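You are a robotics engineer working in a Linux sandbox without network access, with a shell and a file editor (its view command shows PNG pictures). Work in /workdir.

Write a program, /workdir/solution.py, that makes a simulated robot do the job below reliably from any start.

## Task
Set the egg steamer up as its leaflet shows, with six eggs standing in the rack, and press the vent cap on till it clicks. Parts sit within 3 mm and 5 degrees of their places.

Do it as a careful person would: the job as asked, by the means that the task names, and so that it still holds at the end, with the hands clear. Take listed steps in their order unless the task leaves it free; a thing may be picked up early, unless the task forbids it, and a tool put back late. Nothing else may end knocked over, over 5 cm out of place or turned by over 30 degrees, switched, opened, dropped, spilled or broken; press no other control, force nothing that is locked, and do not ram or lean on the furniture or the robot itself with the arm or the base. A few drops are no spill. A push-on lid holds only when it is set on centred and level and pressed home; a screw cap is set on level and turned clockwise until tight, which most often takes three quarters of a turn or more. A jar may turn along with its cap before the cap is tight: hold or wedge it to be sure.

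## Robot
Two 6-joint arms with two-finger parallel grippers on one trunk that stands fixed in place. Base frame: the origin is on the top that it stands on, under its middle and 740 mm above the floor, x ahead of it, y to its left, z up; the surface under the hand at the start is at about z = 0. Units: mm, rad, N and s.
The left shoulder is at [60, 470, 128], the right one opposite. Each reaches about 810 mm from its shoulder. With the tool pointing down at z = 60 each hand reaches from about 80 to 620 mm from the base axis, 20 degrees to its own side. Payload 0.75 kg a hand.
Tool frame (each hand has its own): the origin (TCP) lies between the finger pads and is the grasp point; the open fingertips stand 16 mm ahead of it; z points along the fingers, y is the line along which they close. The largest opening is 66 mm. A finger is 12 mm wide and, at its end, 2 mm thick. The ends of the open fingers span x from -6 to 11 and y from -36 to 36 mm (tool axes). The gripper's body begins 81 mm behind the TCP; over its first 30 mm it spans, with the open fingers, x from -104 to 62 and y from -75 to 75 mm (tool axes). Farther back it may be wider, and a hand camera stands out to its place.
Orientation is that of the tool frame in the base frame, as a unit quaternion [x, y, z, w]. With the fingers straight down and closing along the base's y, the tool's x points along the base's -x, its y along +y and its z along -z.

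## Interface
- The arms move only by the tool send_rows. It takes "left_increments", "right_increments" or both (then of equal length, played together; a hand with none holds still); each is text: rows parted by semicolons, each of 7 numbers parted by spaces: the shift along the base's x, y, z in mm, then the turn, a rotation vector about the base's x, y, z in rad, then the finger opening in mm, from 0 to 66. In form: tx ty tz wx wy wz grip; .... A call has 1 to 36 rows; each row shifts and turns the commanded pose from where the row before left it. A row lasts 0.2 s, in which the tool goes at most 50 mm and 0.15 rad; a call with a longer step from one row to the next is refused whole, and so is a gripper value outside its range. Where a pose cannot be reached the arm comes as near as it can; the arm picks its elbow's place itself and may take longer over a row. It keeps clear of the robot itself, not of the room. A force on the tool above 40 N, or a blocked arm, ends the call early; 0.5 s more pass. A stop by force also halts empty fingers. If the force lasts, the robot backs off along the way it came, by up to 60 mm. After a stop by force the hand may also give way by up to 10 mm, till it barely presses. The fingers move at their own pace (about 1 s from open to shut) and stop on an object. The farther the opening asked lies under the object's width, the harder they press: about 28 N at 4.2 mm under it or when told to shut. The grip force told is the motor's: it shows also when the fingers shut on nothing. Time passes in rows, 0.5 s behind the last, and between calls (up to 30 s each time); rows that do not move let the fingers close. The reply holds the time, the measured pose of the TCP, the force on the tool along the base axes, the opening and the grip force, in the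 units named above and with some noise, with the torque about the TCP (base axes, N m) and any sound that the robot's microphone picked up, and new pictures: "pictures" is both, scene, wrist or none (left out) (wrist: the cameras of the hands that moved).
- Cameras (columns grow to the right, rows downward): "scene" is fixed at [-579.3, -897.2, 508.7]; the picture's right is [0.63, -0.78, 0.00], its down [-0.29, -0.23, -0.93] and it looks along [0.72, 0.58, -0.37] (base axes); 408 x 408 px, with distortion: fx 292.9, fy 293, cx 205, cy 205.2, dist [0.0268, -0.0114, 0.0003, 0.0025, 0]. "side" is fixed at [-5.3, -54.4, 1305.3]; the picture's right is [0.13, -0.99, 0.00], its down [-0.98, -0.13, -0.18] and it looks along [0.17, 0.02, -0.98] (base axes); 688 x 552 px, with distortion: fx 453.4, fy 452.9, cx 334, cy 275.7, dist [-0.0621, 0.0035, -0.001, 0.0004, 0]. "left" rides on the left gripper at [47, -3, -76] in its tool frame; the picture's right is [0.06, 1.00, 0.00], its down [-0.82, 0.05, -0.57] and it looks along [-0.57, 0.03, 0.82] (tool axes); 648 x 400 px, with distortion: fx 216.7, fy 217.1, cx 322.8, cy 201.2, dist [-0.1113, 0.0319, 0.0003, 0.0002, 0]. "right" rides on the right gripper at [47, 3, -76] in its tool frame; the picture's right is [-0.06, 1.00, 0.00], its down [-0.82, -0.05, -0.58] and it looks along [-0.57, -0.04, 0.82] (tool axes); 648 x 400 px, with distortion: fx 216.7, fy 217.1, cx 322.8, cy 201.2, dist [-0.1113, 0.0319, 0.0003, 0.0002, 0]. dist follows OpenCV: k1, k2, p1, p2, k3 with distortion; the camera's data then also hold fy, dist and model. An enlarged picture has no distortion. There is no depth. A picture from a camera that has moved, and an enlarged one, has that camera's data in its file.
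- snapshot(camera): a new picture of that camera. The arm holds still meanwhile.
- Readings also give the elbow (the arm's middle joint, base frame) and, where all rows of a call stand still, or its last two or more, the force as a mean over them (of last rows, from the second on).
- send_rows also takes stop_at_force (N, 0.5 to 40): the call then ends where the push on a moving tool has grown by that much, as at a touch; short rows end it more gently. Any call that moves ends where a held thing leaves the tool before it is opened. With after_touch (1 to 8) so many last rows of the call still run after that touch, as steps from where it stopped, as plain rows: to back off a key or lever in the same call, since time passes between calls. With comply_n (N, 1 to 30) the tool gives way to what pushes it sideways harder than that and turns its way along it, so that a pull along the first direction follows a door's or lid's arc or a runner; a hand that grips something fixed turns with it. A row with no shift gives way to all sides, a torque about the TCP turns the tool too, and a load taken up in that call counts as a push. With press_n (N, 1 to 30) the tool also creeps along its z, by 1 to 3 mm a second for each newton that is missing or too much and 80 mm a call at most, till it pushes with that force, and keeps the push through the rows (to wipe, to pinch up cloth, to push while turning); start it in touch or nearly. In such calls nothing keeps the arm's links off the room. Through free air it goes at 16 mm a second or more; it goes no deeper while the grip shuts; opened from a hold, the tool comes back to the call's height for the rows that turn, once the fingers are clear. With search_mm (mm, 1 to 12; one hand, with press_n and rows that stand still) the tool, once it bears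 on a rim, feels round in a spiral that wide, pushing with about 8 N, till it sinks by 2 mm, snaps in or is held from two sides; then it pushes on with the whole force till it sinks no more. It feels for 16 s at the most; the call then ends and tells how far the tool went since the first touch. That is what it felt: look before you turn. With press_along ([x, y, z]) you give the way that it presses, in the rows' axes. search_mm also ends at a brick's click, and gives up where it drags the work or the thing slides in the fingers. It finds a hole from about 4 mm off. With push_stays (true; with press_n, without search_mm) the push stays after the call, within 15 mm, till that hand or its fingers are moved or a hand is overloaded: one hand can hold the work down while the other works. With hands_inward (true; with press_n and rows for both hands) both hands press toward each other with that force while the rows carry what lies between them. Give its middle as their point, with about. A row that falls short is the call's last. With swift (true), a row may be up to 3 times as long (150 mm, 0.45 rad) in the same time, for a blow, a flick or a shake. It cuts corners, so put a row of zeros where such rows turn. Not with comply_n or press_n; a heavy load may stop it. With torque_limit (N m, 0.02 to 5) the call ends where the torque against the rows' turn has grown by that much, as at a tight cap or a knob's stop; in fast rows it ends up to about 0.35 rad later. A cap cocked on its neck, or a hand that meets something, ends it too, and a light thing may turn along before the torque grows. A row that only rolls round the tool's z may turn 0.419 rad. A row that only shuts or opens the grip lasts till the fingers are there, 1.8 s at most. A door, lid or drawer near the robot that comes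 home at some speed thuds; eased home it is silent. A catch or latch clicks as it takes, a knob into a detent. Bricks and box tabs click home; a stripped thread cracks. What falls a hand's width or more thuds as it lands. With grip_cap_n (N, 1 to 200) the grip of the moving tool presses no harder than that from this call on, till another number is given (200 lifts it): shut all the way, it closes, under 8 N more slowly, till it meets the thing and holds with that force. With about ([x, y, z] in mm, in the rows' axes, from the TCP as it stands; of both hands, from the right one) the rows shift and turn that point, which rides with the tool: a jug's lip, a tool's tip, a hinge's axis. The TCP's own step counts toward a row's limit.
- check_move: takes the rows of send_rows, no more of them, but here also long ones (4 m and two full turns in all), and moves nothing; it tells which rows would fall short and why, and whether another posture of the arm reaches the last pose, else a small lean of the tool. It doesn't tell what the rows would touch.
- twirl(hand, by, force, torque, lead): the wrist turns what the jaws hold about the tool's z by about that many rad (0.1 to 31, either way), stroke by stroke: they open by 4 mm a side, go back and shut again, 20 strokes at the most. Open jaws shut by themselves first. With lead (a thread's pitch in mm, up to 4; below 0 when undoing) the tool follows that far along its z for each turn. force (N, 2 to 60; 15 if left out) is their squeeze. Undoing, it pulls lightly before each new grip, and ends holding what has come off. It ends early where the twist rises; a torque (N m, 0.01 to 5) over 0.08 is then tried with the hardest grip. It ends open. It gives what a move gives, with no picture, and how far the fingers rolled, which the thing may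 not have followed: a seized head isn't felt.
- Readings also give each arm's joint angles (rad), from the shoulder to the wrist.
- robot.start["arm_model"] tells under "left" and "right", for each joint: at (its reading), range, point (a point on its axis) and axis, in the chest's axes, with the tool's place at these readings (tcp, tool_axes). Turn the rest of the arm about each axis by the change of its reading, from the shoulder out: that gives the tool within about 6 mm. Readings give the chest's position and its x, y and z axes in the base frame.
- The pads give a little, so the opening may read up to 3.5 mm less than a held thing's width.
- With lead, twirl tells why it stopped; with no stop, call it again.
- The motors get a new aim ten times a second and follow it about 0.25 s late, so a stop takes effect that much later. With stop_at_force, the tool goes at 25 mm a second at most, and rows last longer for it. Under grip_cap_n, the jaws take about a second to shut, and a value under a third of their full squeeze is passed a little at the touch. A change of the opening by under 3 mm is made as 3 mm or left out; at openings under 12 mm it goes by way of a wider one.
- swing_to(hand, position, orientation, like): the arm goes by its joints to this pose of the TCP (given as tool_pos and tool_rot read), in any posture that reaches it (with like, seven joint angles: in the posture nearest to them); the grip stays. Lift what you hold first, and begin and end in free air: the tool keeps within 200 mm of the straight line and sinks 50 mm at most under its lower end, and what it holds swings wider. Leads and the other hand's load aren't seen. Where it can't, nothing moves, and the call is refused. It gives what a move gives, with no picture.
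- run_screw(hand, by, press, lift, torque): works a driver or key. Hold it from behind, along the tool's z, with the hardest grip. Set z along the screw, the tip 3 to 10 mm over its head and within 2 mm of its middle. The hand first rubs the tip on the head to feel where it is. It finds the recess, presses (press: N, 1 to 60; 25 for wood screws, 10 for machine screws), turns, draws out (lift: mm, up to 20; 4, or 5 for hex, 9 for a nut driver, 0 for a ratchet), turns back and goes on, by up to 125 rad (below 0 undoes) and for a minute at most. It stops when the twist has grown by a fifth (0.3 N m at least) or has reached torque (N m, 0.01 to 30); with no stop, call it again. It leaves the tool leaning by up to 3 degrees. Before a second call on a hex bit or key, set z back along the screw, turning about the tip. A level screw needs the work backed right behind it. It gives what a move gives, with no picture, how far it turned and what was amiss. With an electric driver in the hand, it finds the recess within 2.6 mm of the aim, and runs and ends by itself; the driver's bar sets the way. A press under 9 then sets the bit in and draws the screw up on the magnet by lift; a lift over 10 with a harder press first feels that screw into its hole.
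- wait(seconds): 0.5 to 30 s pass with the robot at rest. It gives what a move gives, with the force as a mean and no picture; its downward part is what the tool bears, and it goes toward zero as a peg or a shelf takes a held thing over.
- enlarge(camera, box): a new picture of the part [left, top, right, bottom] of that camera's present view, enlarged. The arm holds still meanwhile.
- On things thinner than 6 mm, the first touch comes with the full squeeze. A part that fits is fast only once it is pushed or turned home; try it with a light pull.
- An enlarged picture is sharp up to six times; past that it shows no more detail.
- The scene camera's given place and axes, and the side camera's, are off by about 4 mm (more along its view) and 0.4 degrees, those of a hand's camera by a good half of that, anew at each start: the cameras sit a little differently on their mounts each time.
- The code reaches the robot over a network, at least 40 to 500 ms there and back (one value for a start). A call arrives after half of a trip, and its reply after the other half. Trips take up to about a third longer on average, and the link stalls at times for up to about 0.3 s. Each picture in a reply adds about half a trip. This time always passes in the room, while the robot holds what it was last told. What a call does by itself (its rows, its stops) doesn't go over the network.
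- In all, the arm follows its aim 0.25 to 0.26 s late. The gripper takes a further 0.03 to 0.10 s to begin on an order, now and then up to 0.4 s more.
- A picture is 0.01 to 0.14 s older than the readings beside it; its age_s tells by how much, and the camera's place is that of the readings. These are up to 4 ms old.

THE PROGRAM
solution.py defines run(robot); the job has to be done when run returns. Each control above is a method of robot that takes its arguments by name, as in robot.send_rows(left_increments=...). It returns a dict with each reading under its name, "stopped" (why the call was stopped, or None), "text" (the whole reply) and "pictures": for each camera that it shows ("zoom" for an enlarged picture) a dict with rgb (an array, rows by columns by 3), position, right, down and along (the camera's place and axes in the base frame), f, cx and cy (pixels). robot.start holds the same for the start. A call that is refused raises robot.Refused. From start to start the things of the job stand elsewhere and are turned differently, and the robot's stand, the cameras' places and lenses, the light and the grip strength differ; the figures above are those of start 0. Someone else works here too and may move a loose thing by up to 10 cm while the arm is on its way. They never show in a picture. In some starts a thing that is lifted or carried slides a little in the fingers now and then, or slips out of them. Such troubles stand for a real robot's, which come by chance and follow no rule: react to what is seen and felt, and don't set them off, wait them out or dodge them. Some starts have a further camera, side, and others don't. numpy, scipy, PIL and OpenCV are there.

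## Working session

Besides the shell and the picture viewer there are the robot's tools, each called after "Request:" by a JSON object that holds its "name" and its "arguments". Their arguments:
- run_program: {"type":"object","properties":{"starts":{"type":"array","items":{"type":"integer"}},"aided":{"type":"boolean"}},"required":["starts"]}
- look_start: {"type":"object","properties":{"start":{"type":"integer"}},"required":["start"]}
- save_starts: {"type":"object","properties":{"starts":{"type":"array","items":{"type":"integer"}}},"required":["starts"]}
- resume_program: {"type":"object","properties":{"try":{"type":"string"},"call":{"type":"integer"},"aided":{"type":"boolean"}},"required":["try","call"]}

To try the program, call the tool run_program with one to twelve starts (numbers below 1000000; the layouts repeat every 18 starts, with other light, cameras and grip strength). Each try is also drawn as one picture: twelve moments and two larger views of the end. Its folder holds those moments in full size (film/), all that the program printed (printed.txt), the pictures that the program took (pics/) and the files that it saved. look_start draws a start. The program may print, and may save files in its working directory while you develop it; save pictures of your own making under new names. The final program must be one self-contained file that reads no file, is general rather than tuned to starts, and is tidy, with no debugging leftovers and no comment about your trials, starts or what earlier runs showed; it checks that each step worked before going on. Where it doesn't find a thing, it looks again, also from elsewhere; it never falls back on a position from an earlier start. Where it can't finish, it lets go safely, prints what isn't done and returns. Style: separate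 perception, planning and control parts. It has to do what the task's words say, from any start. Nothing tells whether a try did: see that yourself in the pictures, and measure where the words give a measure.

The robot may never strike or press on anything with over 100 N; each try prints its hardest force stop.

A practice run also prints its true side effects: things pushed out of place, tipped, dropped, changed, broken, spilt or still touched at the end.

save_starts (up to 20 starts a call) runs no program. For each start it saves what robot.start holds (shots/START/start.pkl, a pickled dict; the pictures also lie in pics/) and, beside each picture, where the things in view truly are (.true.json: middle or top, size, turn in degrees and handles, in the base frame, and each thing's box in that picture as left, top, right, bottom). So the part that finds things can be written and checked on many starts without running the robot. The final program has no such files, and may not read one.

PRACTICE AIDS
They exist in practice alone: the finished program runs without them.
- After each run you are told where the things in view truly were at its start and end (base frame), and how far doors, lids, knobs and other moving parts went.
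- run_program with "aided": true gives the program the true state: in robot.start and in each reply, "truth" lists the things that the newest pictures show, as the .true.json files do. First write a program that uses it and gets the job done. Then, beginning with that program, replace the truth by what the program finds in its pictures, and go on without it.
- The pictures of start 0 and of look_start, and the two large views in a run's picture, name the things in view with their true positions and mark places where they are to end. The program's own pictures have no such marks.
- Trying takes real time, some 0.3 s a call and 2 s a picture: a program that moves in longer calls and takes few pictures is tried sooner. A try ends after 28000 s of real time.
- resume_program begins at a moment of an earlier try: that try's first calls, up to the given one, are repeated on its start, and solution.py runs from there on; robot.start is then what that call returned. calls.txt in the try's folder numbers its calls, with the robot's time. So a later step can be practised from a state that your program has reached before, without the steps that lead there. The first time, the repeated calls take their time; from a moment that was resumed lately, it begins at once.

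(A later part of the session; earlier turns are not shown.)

View /workdir/runs/002_start0/pics/001_zoom.png

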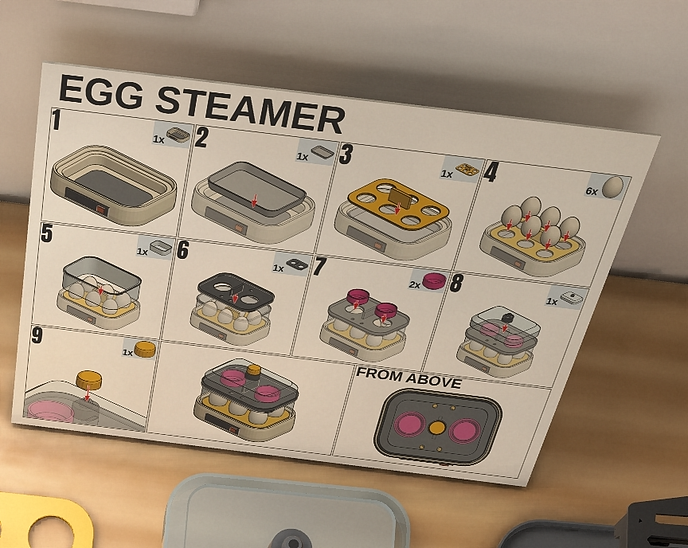

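View /workdir/runs/002_start0/pics/006_zoom.png

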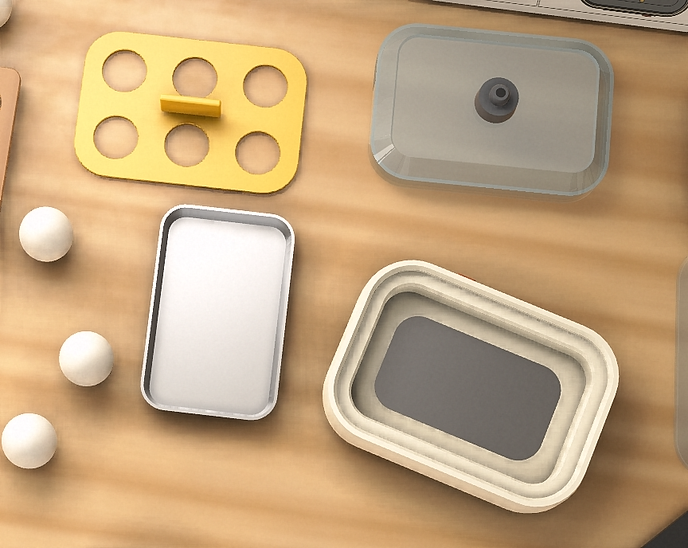

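View /workdir/runs/002_start0/pics/007_zoom.png

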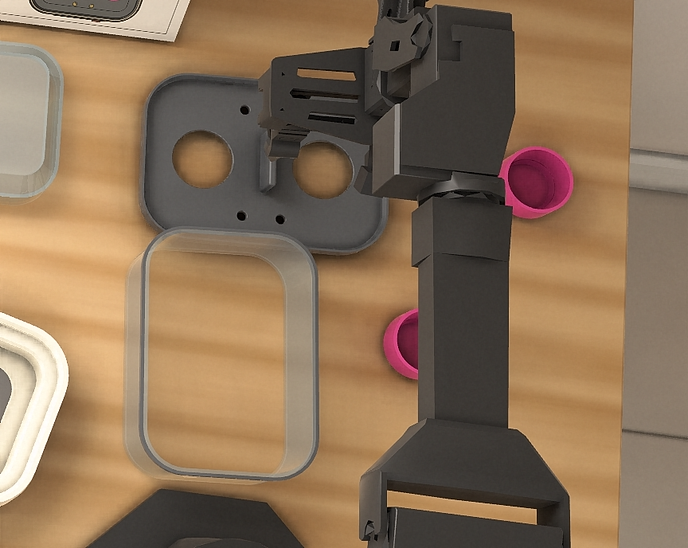

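View /workdir/runs/002_start0/pics/008_zoom.png

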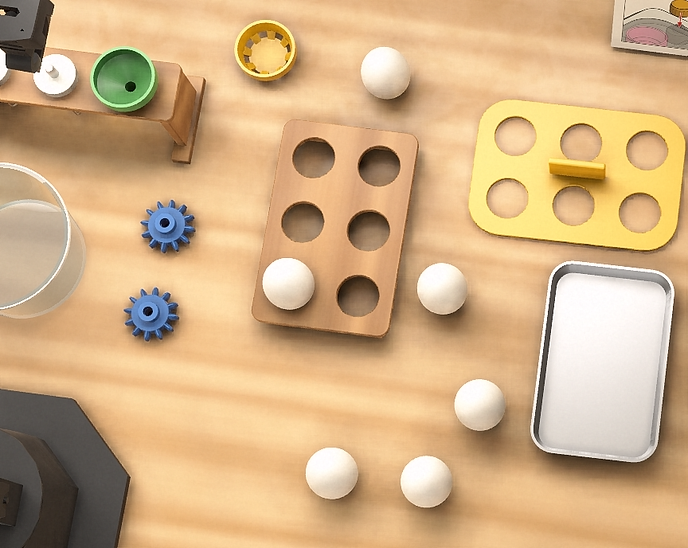

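View /workdir/runs/002_start0/film.png

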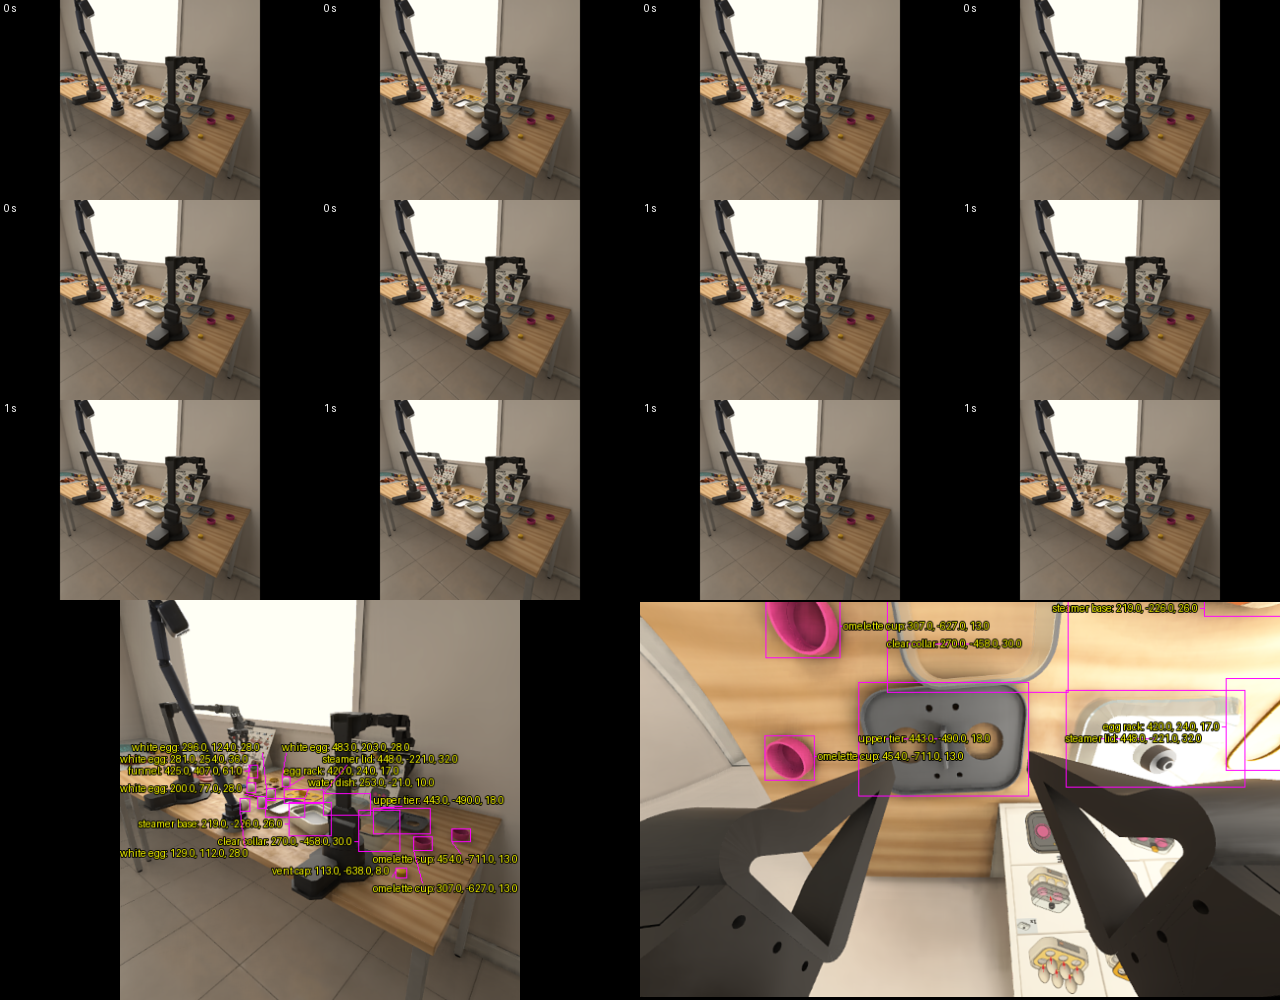

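```bash
cd /workdir; cat > tools_truth.py <<'E'
import json,glob,pickle,numpy as np
def truth(s):
    out=[]
    for f in sorted(glob.glob(f'shots/{s}/pics/*.true.json')):
        d=json.load(open(f))
        for o in (d if isinstance(d,list) else d.get('things',d)):
            key=(o['name'],tuple(o['centre']))
            if key not in [(p['name'],tuple(p['centre'])) for p in out]: out.append(o)
    return out
if __name__=='__main__':
    print(open('shots/0/pics/000_left.true.json').read()[:1000])
    for s in range(18):
        st=pickle.load(open(f'shots/{s}/start.pkl','rb'))
        print('---',s,list(st['pictures']),st['left_tool_pos'],st['right_tool_pos'],st['chest position'])
        for o in sorted(truth(s),key=lambda o:o['name']):
            print('  ',o['name'],[int(v) for v in o['centre']],[int(v) for v in o['size']],int(o['yaw']),o['tilt'] or '',end=';')
        print()
E
python3 tools_truth.py
```

```text
{"time_s": 0.0, "things": [{"name": "steamer base", "centre": [219.0, -226.0, 26.0], "size": [214.0, 158.0, 51.0], "yaw": 75.0, "tilt": 0, "foot_top_z": [0.0, 51.0]}, {"name": "water dish", "centre": [253.0, -21.0, 10.0], "size": [169.0, 109.0, 19.0], "yaw": -179.0, "tilt": 0, "foot_top_z": [0.0, 19.0]}, {"name": "egg rack", "centre": [420.0, 24.0, 17.0], "size": [186.0, 126.0, 34.0], "yaw": -89.0, "tilt": 0, "foot_top_z": [0.0, 34.0], "box": [-40, 36, 85, 155]}, {"name": "clear collar", "centre": [270.0, -458.0, 30.0], "size": [199.0, 139.0, 60.0], "yaw": 4.0, "tilt": 0, "foot_top_z": [0.0, 60.0]}, {"name": "upper tier", "centre": [443.0, -490.0, 18.0], "size": [203.0, 143.0, 35.0], "yaw": -88.0, "tilt": 0, "foot_top_z": [0.0, 35.0]}, {"name": "omelette cup", "centre": [454.0, -711.0, 13.0], "size": [56.0, 56.0, 26.0], "yaw": -17.0, "tilt": 0, "foot_top_z":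 [0.0, 26.0]}, {"name": "omelette cup", "centre": [307.0, -627.0, 13.0], "size": [56.0, 56.0, 26.0], "yaw": -129.0, "tilt": 0, "fo
--- 0 ['scene', 'right', 'left', 'side'] [395.6, 470.6, 203.4] [395.2, -470.4, 203.2] [-0.1, -0.1, 128.0]
   clear collar [270, -458, 30] [199, 139, 60] 4 ;   egg rack [420, 24, 17] [186, 126, 34] -89 ;   funnel [425, 407, 61] [54, 54, 66] -90 ;   omelette cup [454, -711, 13] [56, 56, 26] -17 ;   omelette cup [307, -627, 13] [56, 56, 26] -129 ;   steamer base [219, -226, 26] [214, 158, 51] 75 ;   steamer lid [448, -221, 32] [194, 134, 63] -88 ;   upper tier [443, -490, 18] [203, 143, 35] -88 ;   vent cap [113, -638, 8] [30, 30, 16] 142 ;   water dish [253, -21, 10] [169, 109, 19] -179 ;   white egg [281, 254, 36] [43, 43, 56] 0 ;   white egg [126, 192, 28] [43, 43, 56] 103 ;   white egg [483, 203, 28] [43, 43, 56] -133 ;   white egg [200, 77, 28] [43, 43, 56] 175 ;   white egg [296, 124, 28] [43, 43, 56] 8 ;   white egg [129, 112, 28] [43, 43, 56] -76 ;
--- 1 ['scene', 'right', 'left', 'side'] [335.1, 108.7, 223.4] [319.5, -149.8, 247.9] [0.0, 0.1, 128.0]
   clear collar [223, -231, 30] [199, 139, 60] -88 ;   egg rack [425, 235, 17] [186, 126, 34] -92 ;   omelette cup [181, -395, 13] [56, 56, 26] -82 ;   omelette cup [466, -451, 13] [56, 56, 26] 142 ;   steamer base [237, 14, 26] [214, 158, 51] -92 ;   steamer leaflet [637, 4, 133] [420, 193, 265] -90 ;   steamer lid [438, 12, 32] [194, 134, 63] -78 ;   upper tier [406, -229, 18] [203, 143, 35] -78 ;   vent cap [360, -440, 8] [30, 30, 16] -170 ;   water dish [286, 246, 10] [169, 109, 19] -92 ;   white egg [284, 448, 36] [43, 43, 56] 4 ;   white egg [38, 164, 28] [43, 43, 56] 124 ;   white egg [553, 410, 28] [43, 43, 56] 1 ;   white egg [116, 298, 28] [43, 43, 56] -125 ;   white egg [348, 394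, 36] [43, 43, 56] 4 ;   white egg [407, 399, 36] [43, 43, 56] 4 ;
--- 2 ['scene', 'right', 'left', 'side'] [395.3, 470.5, 203.4] [271.7, -385.2, 327.1] [0.1, -0.0, 127.9]
   clear collar [252, -451, 30] [199, 139, 60] -81 ;   egg rack [446, 18, 17] [186, 126, 34] -83 ;   funnel [425, 407, 61] [54, 54, 66] -90 ;   omelette cup [138, -646, 13] [56, 56, 26] 92 ;   omelette cup [289, -665, 13] [56, 56, 26] 80 ;   steamer base [231, -202, 26] [214, 158, 51] 84 ;   steamer lid [447, -217, 32] [194, 134, 63] -93 ;   upper tier [448, -449, 18] [203, 143, 35] -92 ;   vent cap [436, -690, 8] [30, 30, 16] -175 ;   water dish [211, 10, 10] [169, 109, 19] 0 ;   white egg [282, 267, 36] [43, 43, 56] 2 ;   white egg [516, 221, 28] [43, 43, 56] 161 ;   white egg [400, 271, 36] [43, 43, 56] 2 ;   white egg [284, 209, 36] [43, 43, 56] 2 ;   white egg [95, 206, 28] [43, 43, 56] 58 ;   white egg [402, 213, 36] [43, 43, 56] 2 ;
--- 3 ['scene', 'right', 'left', 'side'] [319.0, 151.5, 251.1] [340.3, -94.9, 223.1] [0.0, -0.0, 128.0]
   clear collar [248, -240, 30] [199, 139, 60] 74 ;   egg rack [446, 257, 17] [186, 126, 34] -91 ;   omelette cup [107, -337, 13] [56, 56, 26] 95 ;   omelette cup [313, -444, 13] [56, 56, 26] 70 ;   steamer base [283, 0, 26] [214, 158, 51] -90 ;   steamer leaflet [639, 0, 133] [420, 193, 265] -90 ;   steamer lid [455, 0, 32] [194, 134, 63] -90 ;   upper tier [434, -246, 18] [203, 143, 35] -89 ;   vent cap [300, -523, 8] [30, 30, 16] -33 ;   water dish [260, 190, 10] [169, 109, 19] 178 ;   white egg [295, 464, 36] [43, 43, 56] 2 ;   white egg [354, 466, 36] [43, 43, 56] 2 ;   white egg [529, 426, 28] [43, 43, 56] -26 ;   white egg [279, 294, 28] [43, 43, 56] 87 ;   white egg [105, 274, 28] [43, 43, 56] -37 ;   white egg [201, 298, 28] [43, 43, 56] -159 ;
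--- 4 ['scene', 'right', 'left', 'side'] [313.1, 163.2, 225.6] [395.4, -470.8, 220.0] [-0.1, 0.1, 128.1]
   clear collar [197, -274, 30] [199, 139, 60] -137 ;   egg rack [427, 234, 17] [186, 126, 34] -98 ;   omelette cup [281, -518, 13] [56, 56, 26] -56 ;   omelette cup [572, -479, 13] [56, 56, 26] 95 ;   steamer base [243, 3, 26] [214, 158, 51] -163 ;   steamer lid [455, 0, 32] [194, 134, 63] -90 ;   upper tier [443, -261, 18] [203, 143, 35] -89 ;   vent cap [407, -423, 8] [30, 30, 16] -126 ;   water dish [85, 216, 10] [169, 109, 19] 172 ;   white egg [290, 285, 28] [43, 43, 56] -38 ;   white egg [332, 443, 36] [43, 43, 56] -1 ;   white egg [493, 402, 28] [43, 43, 56] -167 ;   white egg [273, 386, 36] [43, 43, 56] -1 ;   white egg [82, 345, 28] [43, 43, 56] -14 ;   white egg [391, 385, 36] [43, 43, 56] -1 ;   wooden egg stand [332, 414, 11] [184, 120, 22] -1 ;
--- 5 ['scene', 'right', 'left', 'side'] [332.4, 115.1, 223.7] [365.5, -200.9, 224.9] [0.0, 0.0, 128.0]
   clear collar [243, -260, 30] [199, 139, 60] -113 ;   egg rack [382, 247, 17] [186, 126, 34] -93 ;   omelette cup [289, -534, 13] [56, 56, 26] -108 ;   omelette cup [393, -453, 13] [56, 56, 26] 1 ;   steamer base [278, 2, 26] [214, 158, 51] -87 ;   steamer leaflet [639, 0, 133] [420, 193, 265] -90 ;   steamer lid [454, 25, 32] [194, 134, 63] -86 ;   upper tier [537, -311, 18] [203, 143, 35] 177 ;   vent cap [57, -341, 8] [30, 30, 16] 84 ;   water dish [202, 277, 10] [169, 109, 19] -169 ;   white egg [281, 454, 36] [43, 43, 56] 0 ;   white egg [340, 454, 36] [43, 43, 56] 0 ;   white egg [399, 454, 36] [43, 43, 56] 0 ;   white egg [205, 399, 28] [43, 43, 56] -70 ;   white egg [258, 161, 28] [43, 43, 56] 165 ;   white egg [500, 432, 28] [43, 43, 56] 3 ;
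--- 6 ['scene', 'right', 'left', 'side'] [313.1, 162.4, 224.0] [339.9, -94.9, 223.0] [-0.0, -0.0, 127.9]
   clear collar [148, -236, 30] [199, 139, 60] -12 ;   egg rack [457, 241, 17] [186, 126, 34] -93 ;   omelette cup [504, -480, 13] [56, 56, 26] 101 ;   omelette cup [211, -384, 13] [56, 56, 26] -158 ;   steamer base [235, 15, 26] [214, 158, 51] -98 ;   steamer leaflet [639, 0, 133] [420, 193, 265] -90 ;   steamer lid [435, 13, 32] [194, 134, 63] -101 ;   upper tier [417, -233, 18] [203, 143, 35] 84 ;   vent cap [220, -504, 8] [30, 30, 16] 177 ;   water dish [211, 248, 10] [169, 109, 19] -91 ;   white egg [287, 456, 36] [43, 43, 56] 3 ;   white egg [197, 398, 28] [43, 43, 56] -38 ;   white egg [405, 462, 36] [43, 43, 56] 3 ;   white egg [290, 398, 36] [43, 43, 56] 3 ;   white egg [349, 401, 36] [43, 43, 56] 3 ;   white egg [589, 345, 28] [43, 43, 56] 69 ;
--- 7 ['scene', 'right', 'left', 'side'] [344.4, 75.8, 224.2] [299.6, -185.9, 265.3] [-0.0, 0.2, 128.0]
   clear collar [166, -309, 30] [199, 139, 60] 161 ;   egg rack [425, 185, 17] [186, 126, 34] -92 ;   omelette cup [204, -486, 13] [56, 56, 26] 121 ;   omelette cup [430, -504, 13] [56, 56, 26] 48 ;   steamer base [173, -60, 26] [214, 158, 51] -104 ;   steamer leaflet [639, -50, 133] [420, 193, 265] -90 ;   steamer lid [409, -59, 32] [194, 134, 63] 106 ;   upper tier [404, -302, 18] [203, 143, 35] -86 ;   vent cap [642, -415, 8] [30, 30, 16] -108 ;   water dish [268, 175, 10] [169, 109, 19] -89 ;   white egg [131, 341, 28] [43, 43, 56] 69 ;   white egg [569, 316, 28] [43, 43, 56] 87 ;   white egg [399, 404, 36] [43, 43, 56] 0 ;   white egg [117, 181, 28] [43, 43, 56] -17 ;   white egg [340, 346, 36] [43, 43, 56] 0 ;   white egg [600, 229, 28] [43, 43, 56] -117 ;
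--- 8 ['scene', 'right', 'left', 'side'] [317.5, 154.6, 264.3] [314.0, -160.8, 225.3] [0.2, 0.1, 128.1]
   clear collar [165, -245, 30] [199, 139, 60] 12 ;   egg rack [414, 197, 17] [186, 126, 34] -94 ;   omelette cup [259, -405, 13] [56, 56, 26] -102 ;   omelette cup [358, -537, 13] [56, 56, 26] -66 ;   steamer base [258, -31, 26] [214, 158, 51] -4 ;   steamer lid [455, -50, 32] [194, 134, 63] -90 ;   upper tier [421, -351, 18] [203, 143, 35] -88 ;   vent cap [581, -481, 8] [30, 30, 16] -31 ;   water dish [209, 147, 10] [169, 109, 19] -2 ;   white egg [94, 338, 28] [43, 43, 56] -43 ;   white egg [351, 425, 36] [43, 43, 56] -2 ;   white egg [410, 423, 36] [43, 43, 56] -2 ;   white egg [200, 299, 28] [43, 43, 56] -56 ;   white egg [522, 340, 28] [43, 43, 56] -112 ;   white egg [408, 365, 36] [43, 43, 56] -2 ;   wooden egg stand [350, 396, 11] [184, 120, 22] -2 ;
--- 9 ['scene', 'right', 'left', 'side'] [362.5, 290.6, 225.9] [286.3, -31.0, 224.0] [-0.1, -0.1, 128.0]
   clear collar [128, -211, 30] [199, 139, 60] 16 ;   egg rack [384, 267, 17] [186, 126, 34] -91 ;   omelette cup [187, -373, 13] [56, 56, 26] 17 ;   omelette cup [255, -486, 13] [56, 56, 26] -93 ;   steamer base [193, 57, 26] [214, 158, 51] 176 ;   steamer lid [410, 27, 32] [194, 134, 63] -91 ;   upper tier [385, -211, 18] [203, 143, 35] -92 ;   vent cap [354, -414, 8] [30, 30, 16] 31 ;   water dish [228, 263, 10] [169, 109, 19] -93 ;   white egg [14, 330, 28] [43, 43, 56] -162 ;   white egg [255, 518, 36] [43, 43, 56] 7 ;   white egg [313, 526, 36] [43, 43, 56] 7 ;   white egg [16, 180, 28] [43, 43, 56] -110 ;   white egg [573, 422, 28] [43, 43, 56] 42 ;   white egg [94, 281, 28] [43, 43, 56] 92 ;   wooden egg stand [259, 490, 11] [184, 120, 22] 7 ;
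--- 10 ['scene', 'right', 'left', 'side'] [323.0, 143.6, 253.9] [396.1, -469.8, 248.6] [-0.0, -0.0, 127.9]
   clear collar [178, -212, 30] [199, 139, 60] 1 ;   egg rack [377, 225, 17] [186, 126, 34] -103 ;   omelette cup [277, -339, 13] [56, 56, 26] -57 ;   omelette cup [278, -483, 13] [56, 56, 26] -52 ;   steamer base [243, 9, 26] [214, 158, 51] 176 ;   steamer lid [450, -69, 32] [194, 134, 63] -90 ;   upper tier [500, -364, 18] [203, 143, 35] -20 ;   vent cap [202, -430, 8] [30, 30, 16] 99 ;   water dish [177, 214, 10] [169, 109, 19] 87 ;   white egg [290, 443, 36] [43, 43, 56] -2 ;   white egg [349, 441, 36] [43, 43, 56] -2 ;   white egg [98, 327, 22] [43, 43, 56] 41 76;   white egg [287, 385, 36] [43, 43, 56] -2 ;   white egg [175, 394, 28] [43, 43, 56] 15 ;   white egg [414, 524, 28] [43, 43, 56] -94 ;   wooden egg stand [348, 412, 11] [184, 120, 22] -2 ;
--- 11 ['scene', 'right', 'left', 'side'] [316.0, 156.3, 224.4] [330.8, -121.7, 223.7] [0.0, 0.1, 128.0]
   clear collar [211, -290, 30] [199, 139, 60] -54 ;   egg rack [416, 228, 17] [186, 126, 34] -97 ;   omelette cup [433, -397, 13] [56, 56, 26] -68 ;   omelette cup [206, -501, 13] [56, 56, 26] -21 ;   steamer base [240, -23, 26] [214, 158, 51] -114 ;   steamer leaflet [638, -97, 133] [420, 193, 265] -90 ;   steamer lid [451, 12, 32] [194, 134, 63] -89 ;   upper tier [445, -240, 18] [203, 143, 35] -89 ;   vent cap [347, -491, 8] [30, 30, 16] 124 ;   water dish [194, 244, 10] [169, 109, 19] -18 ;   white egg [270, 444, 36] [43, 43, 56] 2 ;   white egg [329, 446, 36] [43, 43, 56] 2 ;   white egg [509, 428, 28] [43, 43, 56] -44 ;   white egg [48, 282, 28] [43, 43, 56] 89 ;   white egg [331, 388, 36] [43, 43, 56] 2 ;   white egg [390, 391, 36] [43, 43, 56] 2 ;
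--- 12 ['scene', 'right', 'left', 'side'] [330.2, 123.2, 224.7] [324.1, -140.6, 270.7] [0.1, -0.1, 128.0]
   clear collar [275, -240, 30] [199, 139, 60] -92 ;   egg rack [413, 249, 17] [186, 126, 34] -89 ;   omelette cup [149, -327, 13] [56, 56, 26] 157 ;   omelette cup [429, -399, 13] [56, 56, 26] 74 ;   steamer base [210, -5, 26] [214, 158, 51] 155 ;   steamer leaflet [640, -30, 133] [420, 193, 265] -89 ;   steamer lid [440, -1, 32] [194, 134, 63] -85 ;   upper tier [443, -230, 18] [203, 143, 35] -89 ;   vent cap [221, -427, 8] [30, 30, 16] -41 ;   water dish [276, 223, 10] [169, 109, 19] -90 ;   white egg [93, 275, 28] [43, 43, 56] -83 ;   white egg [535, 404, 28] [43, 43, 56] -177 ;   white egg [574, 297, 28] [43, 43, 56] 159 ;   white egg [281, 396, 36] [43, 43, 56] 0 ;   white egg [106, 155, 28] [43, 43, 56] 19 ;   white egg [399, 524, 28] [43, 43, 56] 8 ;
--- 13 ['scene', 'right', 'left', 'side'] [351.3, 32.2, 224.8] [395.4, -469.4, 221.7] [-0.0, -0.1, 127.8]
   clear collar [239, -366, 30] [199, 139, 60] -89 ;   egg rack [429, 118, 17] [186, 126, 34] -88 ;   omelette cup [132, -598, 13] [56, 56, 26] 0 ;   omelette cup [296, -555, 13] [56, 56, 26] 11 ;   steamer base [190, -130, 26] [214, 158, 51] 3 ;   steamer leaflet [641, -30, 133] [420, 193, 265] -91 ;   steamer lid [421, -100, 32] [194, 134, 63] -99 ;   upper tier [451, -372, 18] [203, 143, 35] -101 ;   vent cap [373, -521, 8] [30, 30, 16] -150 ;   water dish [145, 66, 10] [169, 109, 19] 85 ;   white egg [281, 354, 36] [43, 43, 56] 0 ;   white egg [554, 292, 28] [43, 43, 56] -156 ;   white egg [307, 220, 28] [43, 43, 56] -129 ;   white egg [235, 205, 28] [43, 43, 56] 159 ;   white egg [108, 215, 28] [43, 43, 56] 131 ;   white egg [399, 296, 36] [43, 43, 56] 0 ;
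--- 14 ['scene', 'right', 'left', 'side'] [310.9, 168.6, 285.7] [396.7, -470.7, 280.0] [0.0, 0.2, 128.0]
   clear collar [100, -262, 30] [199, 139, 60] -4 ;   egg rack [423, 292, 17] [186, 126, 34] -91 ;   omelette cup [288, -445, 13] [56, 56, 26] 166 ;   omelette cup [412, -446, 13] [56, 56, 26] 5 ;   steamer base [245, 20, 26] [214, 158, 51] -102 ;   steamer leaflet [639, 50, 133] [420, 193, 265] -90 ;   steamer lid [437, 66, 32] [194, 134, 63] -87 ;   upper tier [439, -193, 18] [203, 143, 35] -91 ;   vent cap [360, -380, 8] [30, 30, 16] 101 ;   water dish [181, 285, 10] [169, 109, 19] 28 ;   white egg [281, 504, 36] [43, 43, 56] 0 ;   white egg [193, 444, 28] [43, 43, 56] 25 ;   white egg [572, 429, 28] [43, 43, 56] -22 ;   white egg [281, 446, 36] [43, 43, 56] 0 ;   white egg [340, 446, 36] [43, 43, 56] 0 ;   white egg [399, 446, 36] [43, 43, 56] 0 ;
--- 15 ['scene', 'right', 'left', 'side'] [395.4, 469.6, 203.3] [305.5, -285.4, 334.5] [0.1, -0.0, 127.9]
   clear collar [238, -369, 30] [199, 139, 60] 119 ;   egg rack [449, 146, 17] [186, 126, 34] -94 ;   funnel [425, 507, 61] [54, 54, 66] -90 ;   omelette cup [184, -584, 13] [56, 56, 26] 174 ;   omelette cup [450, -545, 13] [56, 56, 26] 67 ;   steamer base [236, -114, 26] [214, 158, 51] -91 ;   steamer lid [431, -91, 32] [194, 134, 63] -86 ;   upper tier [441, -342, 18] [203, 143, 35] -86 ;   vent cap [312, -526, 8] [30, 30, 16] -54 ;   water dish [267, 122, 10] [169, 109, 19] -81 ;   white egg [281, 354, 36] [43, 43, 56] 0 ;   white egg [528, 321, 28] [43, 43, 56] -31 ;   white egg [399, 354, 36] [43, 43, 56] 0 ;   white egg [144, 299, 28] [43, 43, 56] -67 ;   white egg [91, 125, 28] [43, 43, 56] 120 ;   white egg [399, 296, 36] [43, 43, 56] 0 ;
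--- 16 ['scene', 'right', 'left', 'side'] [278.4, 75.4, 270.2] [264.1, -116.3, 224.4] [0.1, -0.1, 127.8]
   clear collar [219, -301, 30] [199, 139, 60] 93 ;   egg rack [444, 200, 17] [186, 126, 34] -90 ;   omelette cup [204, -509, 13] [56, 56, 26] -63 ;   omelette cup [337, -521, 13] [56, 56, 26] 129 ;   steamer base [263, -46, 26] [214, 158, 51] -95 ;   steamer lid [440, -40, 32] [194, 134, 63] -87 ;   upper tier [432, -297, 18] [203, 143, 35] -99 ;   vent cap [463, -550, 8] [30, 30, 16] -107 ;   water dish [286, 200, 10] [169, 109, 19] -91 ;   white egg [65, 280, 28] [43, 43, 56] -135 ;   white egg [339, 399, 36] [43, 43, 56] 0 ;   white egg [398, 399, 36] [43, 43, 56] 0 ;   white egg [483, 368, 28] [43, 43, 56] -63 ;   white egg [340, 341, 36] [43, 43, 56] 0 ;   white egg [171, 302, 28] [43, 43, 56] -95 ;   wooden egg stand [340, 370, 11] [184, 120, 22] 0 ;
--- 17 ['scene', 'right', 'left', 'side'] [363.9, 203.6, 225.8] [320.2, -149.7, 263.6] [0.1, 0.3, 127.9]
   clear collar [126, -285, 30] [199, 139, 60] -179 ;   egg rack [437, 234, 17] [186, 126, 34] -76 ;   omelette cup [345, -502, 13] [56, 56, 26] 63 ;   omelette cup [258, -426, 13] [56, 56, 26] -84 ;   steamer base [207, -49, 26] [214, 158, 51] 23 ;   steamer lid [440, -9, 32] [194, 134, 63] -94 ;   upper tier [440, -260, 18] [203, 143, 35] -82 ;   vent cap [362, -413, 8] [30, 30, 16] 105 ;   water dish [261, 211, 10] [169, 109, 19] -93 ;   white egg [81, 264, 28] [43, 43, 56] 80 ;   white egg [336, 472, 36] [43, 43, 56] -3 ;   white egg [73, 140, 28] [43, 43, 56] 78 ;   white egg [586, 384, 28] [43, 43, 56] -144 ;   white egg [333, 414, 36] [43, 43, 56] -3 ;   white egg [392, 411, 36] [43, 43, 56] -3 ;   wooden egg stand [335, 443, 11] [184, 120, 22] -3 ;
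```

```bash
cd /workdir; mkdir -p tmp; python3 -c "
import pickle,cv2,numpy as np
ims=[]
for s in range(18):
    st=pickle.load(open(f'shots/{s}/start.pkl','rb'))
    p=st['pictures']
    print(s,{k:(v['rgb'].shape,np.round(v['position']).tolist(),v['f']) for k,v in p.items() if k in('scene','side')})
    im=p['scene']['rgb'][:,:,::-1].copy(); im=cv2.resize(im,(408,408)); cv2.putText(im,str(s),(5,25),0,1,(0,0,255),2); ims.append(im)
cv2.imwrite('tmp/scenes1.png',np.vstack([np.hstack(ims[i*3:i*3+3]) for i in range(3)]))
cv2.imwrite('tmp/scenes2.png',np.vstack([np.hstack(ims[i*3:i*3+3]) for i in range(3,6)]))
print(p['scene'].keys())
"
```

```text
0 {'scene': ((408, 408, 3), [-579.0, -897.0, 509.0], 292.9), 'side': ((552, 688, 3), [-5.0, -54.0, 1305.0], 453.4)}
1 {'scene': ((408, 408, 3), [-9.0, -1027.0, 375.0], 325.3), 'side': ((552, 688, 3), [-166.0, 370.0, 1492.0], 638.0)}
2 {'scene': ((408, 408, 3), [208.0, -1194.0, 361.0], 414.5), 'side': ((552, 688, 3), [-100.0, -431.0, 1549.0], 664.2)}
3 {'scene': ((408, 408, 3), [-497.0, 1440.0, 732.0], 545.2), 'side': ((552, 688, 3), [54.0, 21.0, 1158.0], 509.5)}
4 {'scene': ((408, 408, 3), [-26.0, -1004.0, 460.0], 335.7), 'side': ((552, 688, 3), [-145.0, -30.0, 1515.0], 701.9)}
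5 {'scene': ((408, 408, 3), [-188.0, 1154.0, 558.0], 514.4), 'side': ((552, 688, 3), [75.0, -90.0, 1163.0], 502.4)}
6 {'scene': ((408, 408, 3), [74.0, -977.0, 549.0], 337.5), 'side': ((552, 688, 3), [422.0, -65.0, 1216.0], 519.5)}
7 {'scene': ((408, 408, 3), [-906.0, -1271.0, 620.0], 545.2), 'side': ((552, 688, 3), [-63.0, 350.0, 1432.0], 631.3)}
8 {'scene': ((408, 408, 3), [-478.0, -1197.0, 478.0], 481.7), 'side': ((552, 688, 3), [28.0, 115.0, 1179.0], 557.5)}
9 {'scene': ((408, 408, 3), [-206.0, -1171.0, 671.0], 545.2), 'side': ((552, 688, 3), [274.0, 149.0, 1188.0], 401.4)}
10 {'scene': ((408, 408, 3), [-319.0, -1162.0, 694.0], 491.3), 'side': ((552, 688, 3), [-16.0, -197.0, 1186.0], 554.2)}
11 {'scene': ((408, 408, 3), [-426.0, -1157.0, 553.0], 545.2), 'side': ((552, 688, 3), [-213.0, -322.0, 1435.0], 669.6)}
12 {'scene': ((408, 408, 3), [5.0, -1198.0, 598.0], 545.2), 'side': ((552, 688, 3), [-74.0, 180.0, 1477.0], 701.9)}
13 {'scene': ((408, 408, 3), [-414.0, -1257.0, 405.0], 533.8), 'side': ((552, 688, 3), [223.0, 84.0, 1508.0], 642.0)}
14 {'scene': ((408, 408, 3), [-330.0, -1149.0, 624.0], 484.5), 'side': ((552, 688, 3), [-250.0, -220.0, 1449.0], 675.6)}
15 {'scene': ((408, 408, 3), [-358.0, -851.0, 410.0], 371.2), 'side': ((552, 688, 3), [324.0, -327.0, 1540.0], 595.5)}
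16 {'scene': ((408, 408, 3), [-414.0, -781.0, 496.0], 341.3), 'side': ((552, 688, 3), [378.0, 79.0, 1545.0], 649.8)}
17 {'scene': ((408, 408, 3), [407.0, 940.0, 442.0], 346.1), 'side': ((552, 688, 3), [33.0, 284.0, 1126.0], 551.2)}
dict_keys(['position', 'right', 'down', 'along', 'f', 'cx', 'cy', 'fy', 'dist', 'model', 'age_s', 'rgb'])
```

View /workdir/tmp/scenes1.png

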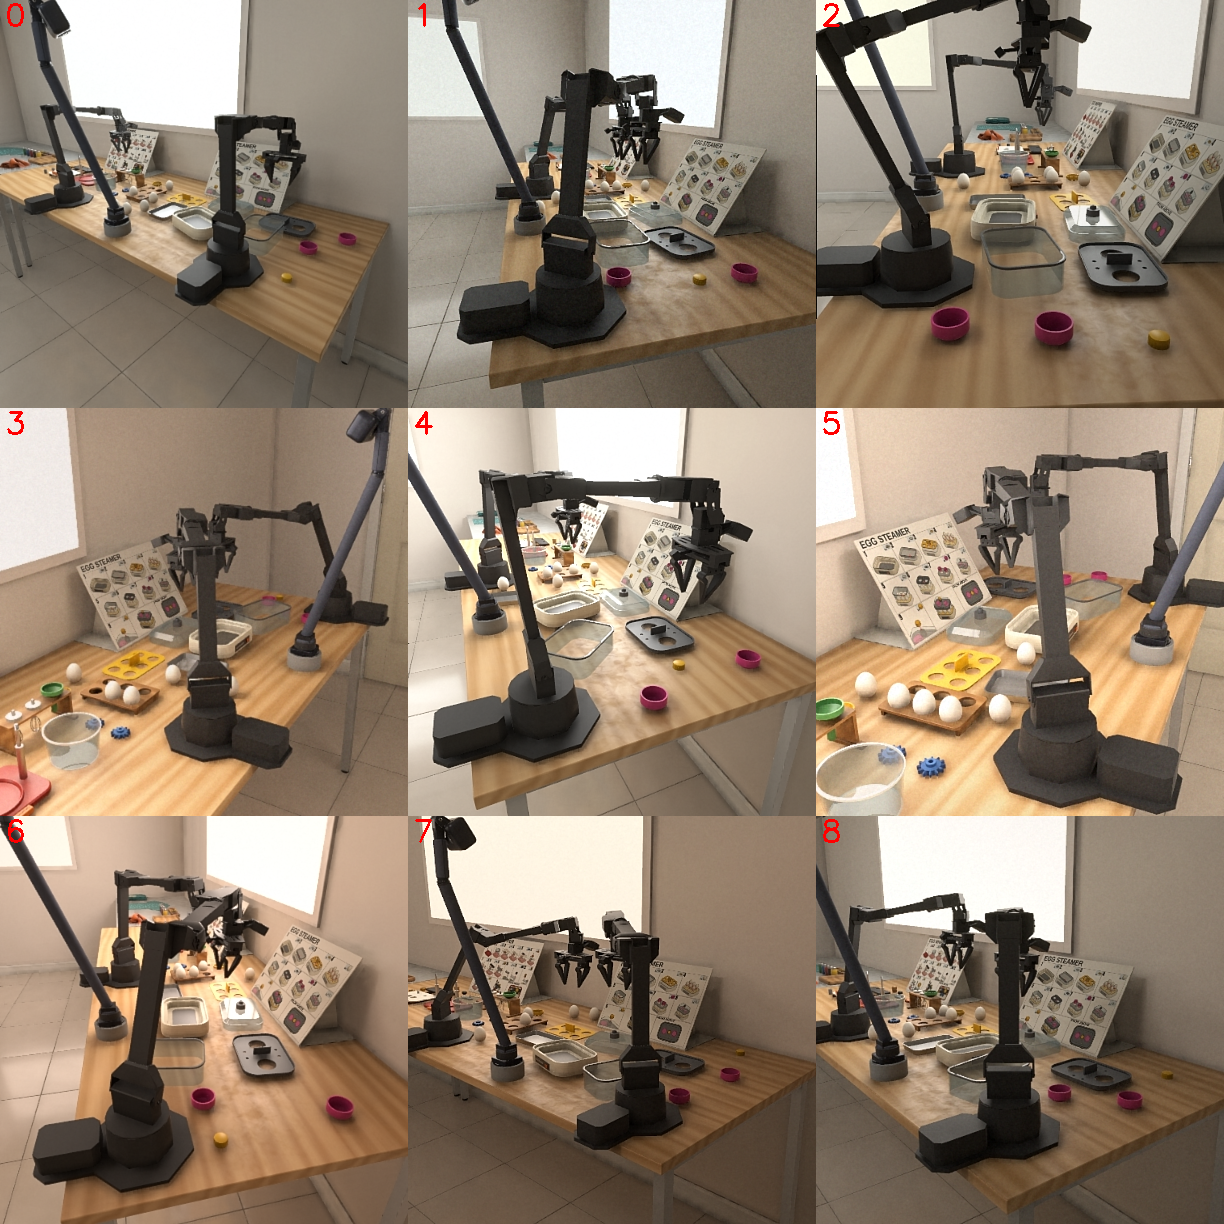

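```bash
cd /workdir; python3 -c "
import pickle,cv2,numpy as np
ims=[]
for s in range(18):
    st=pickle.load(open(f'shots/{s}/start.pkl','rb'))
    p=st['pictures']
    im=p['side']['rgb'][:,:,::-1].copy(); cv2.putText(im,str(s),(5,25),0,1,(0,0,255),2); ims.append(im[60:480])
for k in range(3):
  cv2.imwrite(f'tmp/sides{k}.png',np.vstack([np.hstack(ims[k*6+i*2:k*6+i*2+2]) for i in range(3)]))
"
```

```text
(no output)
```

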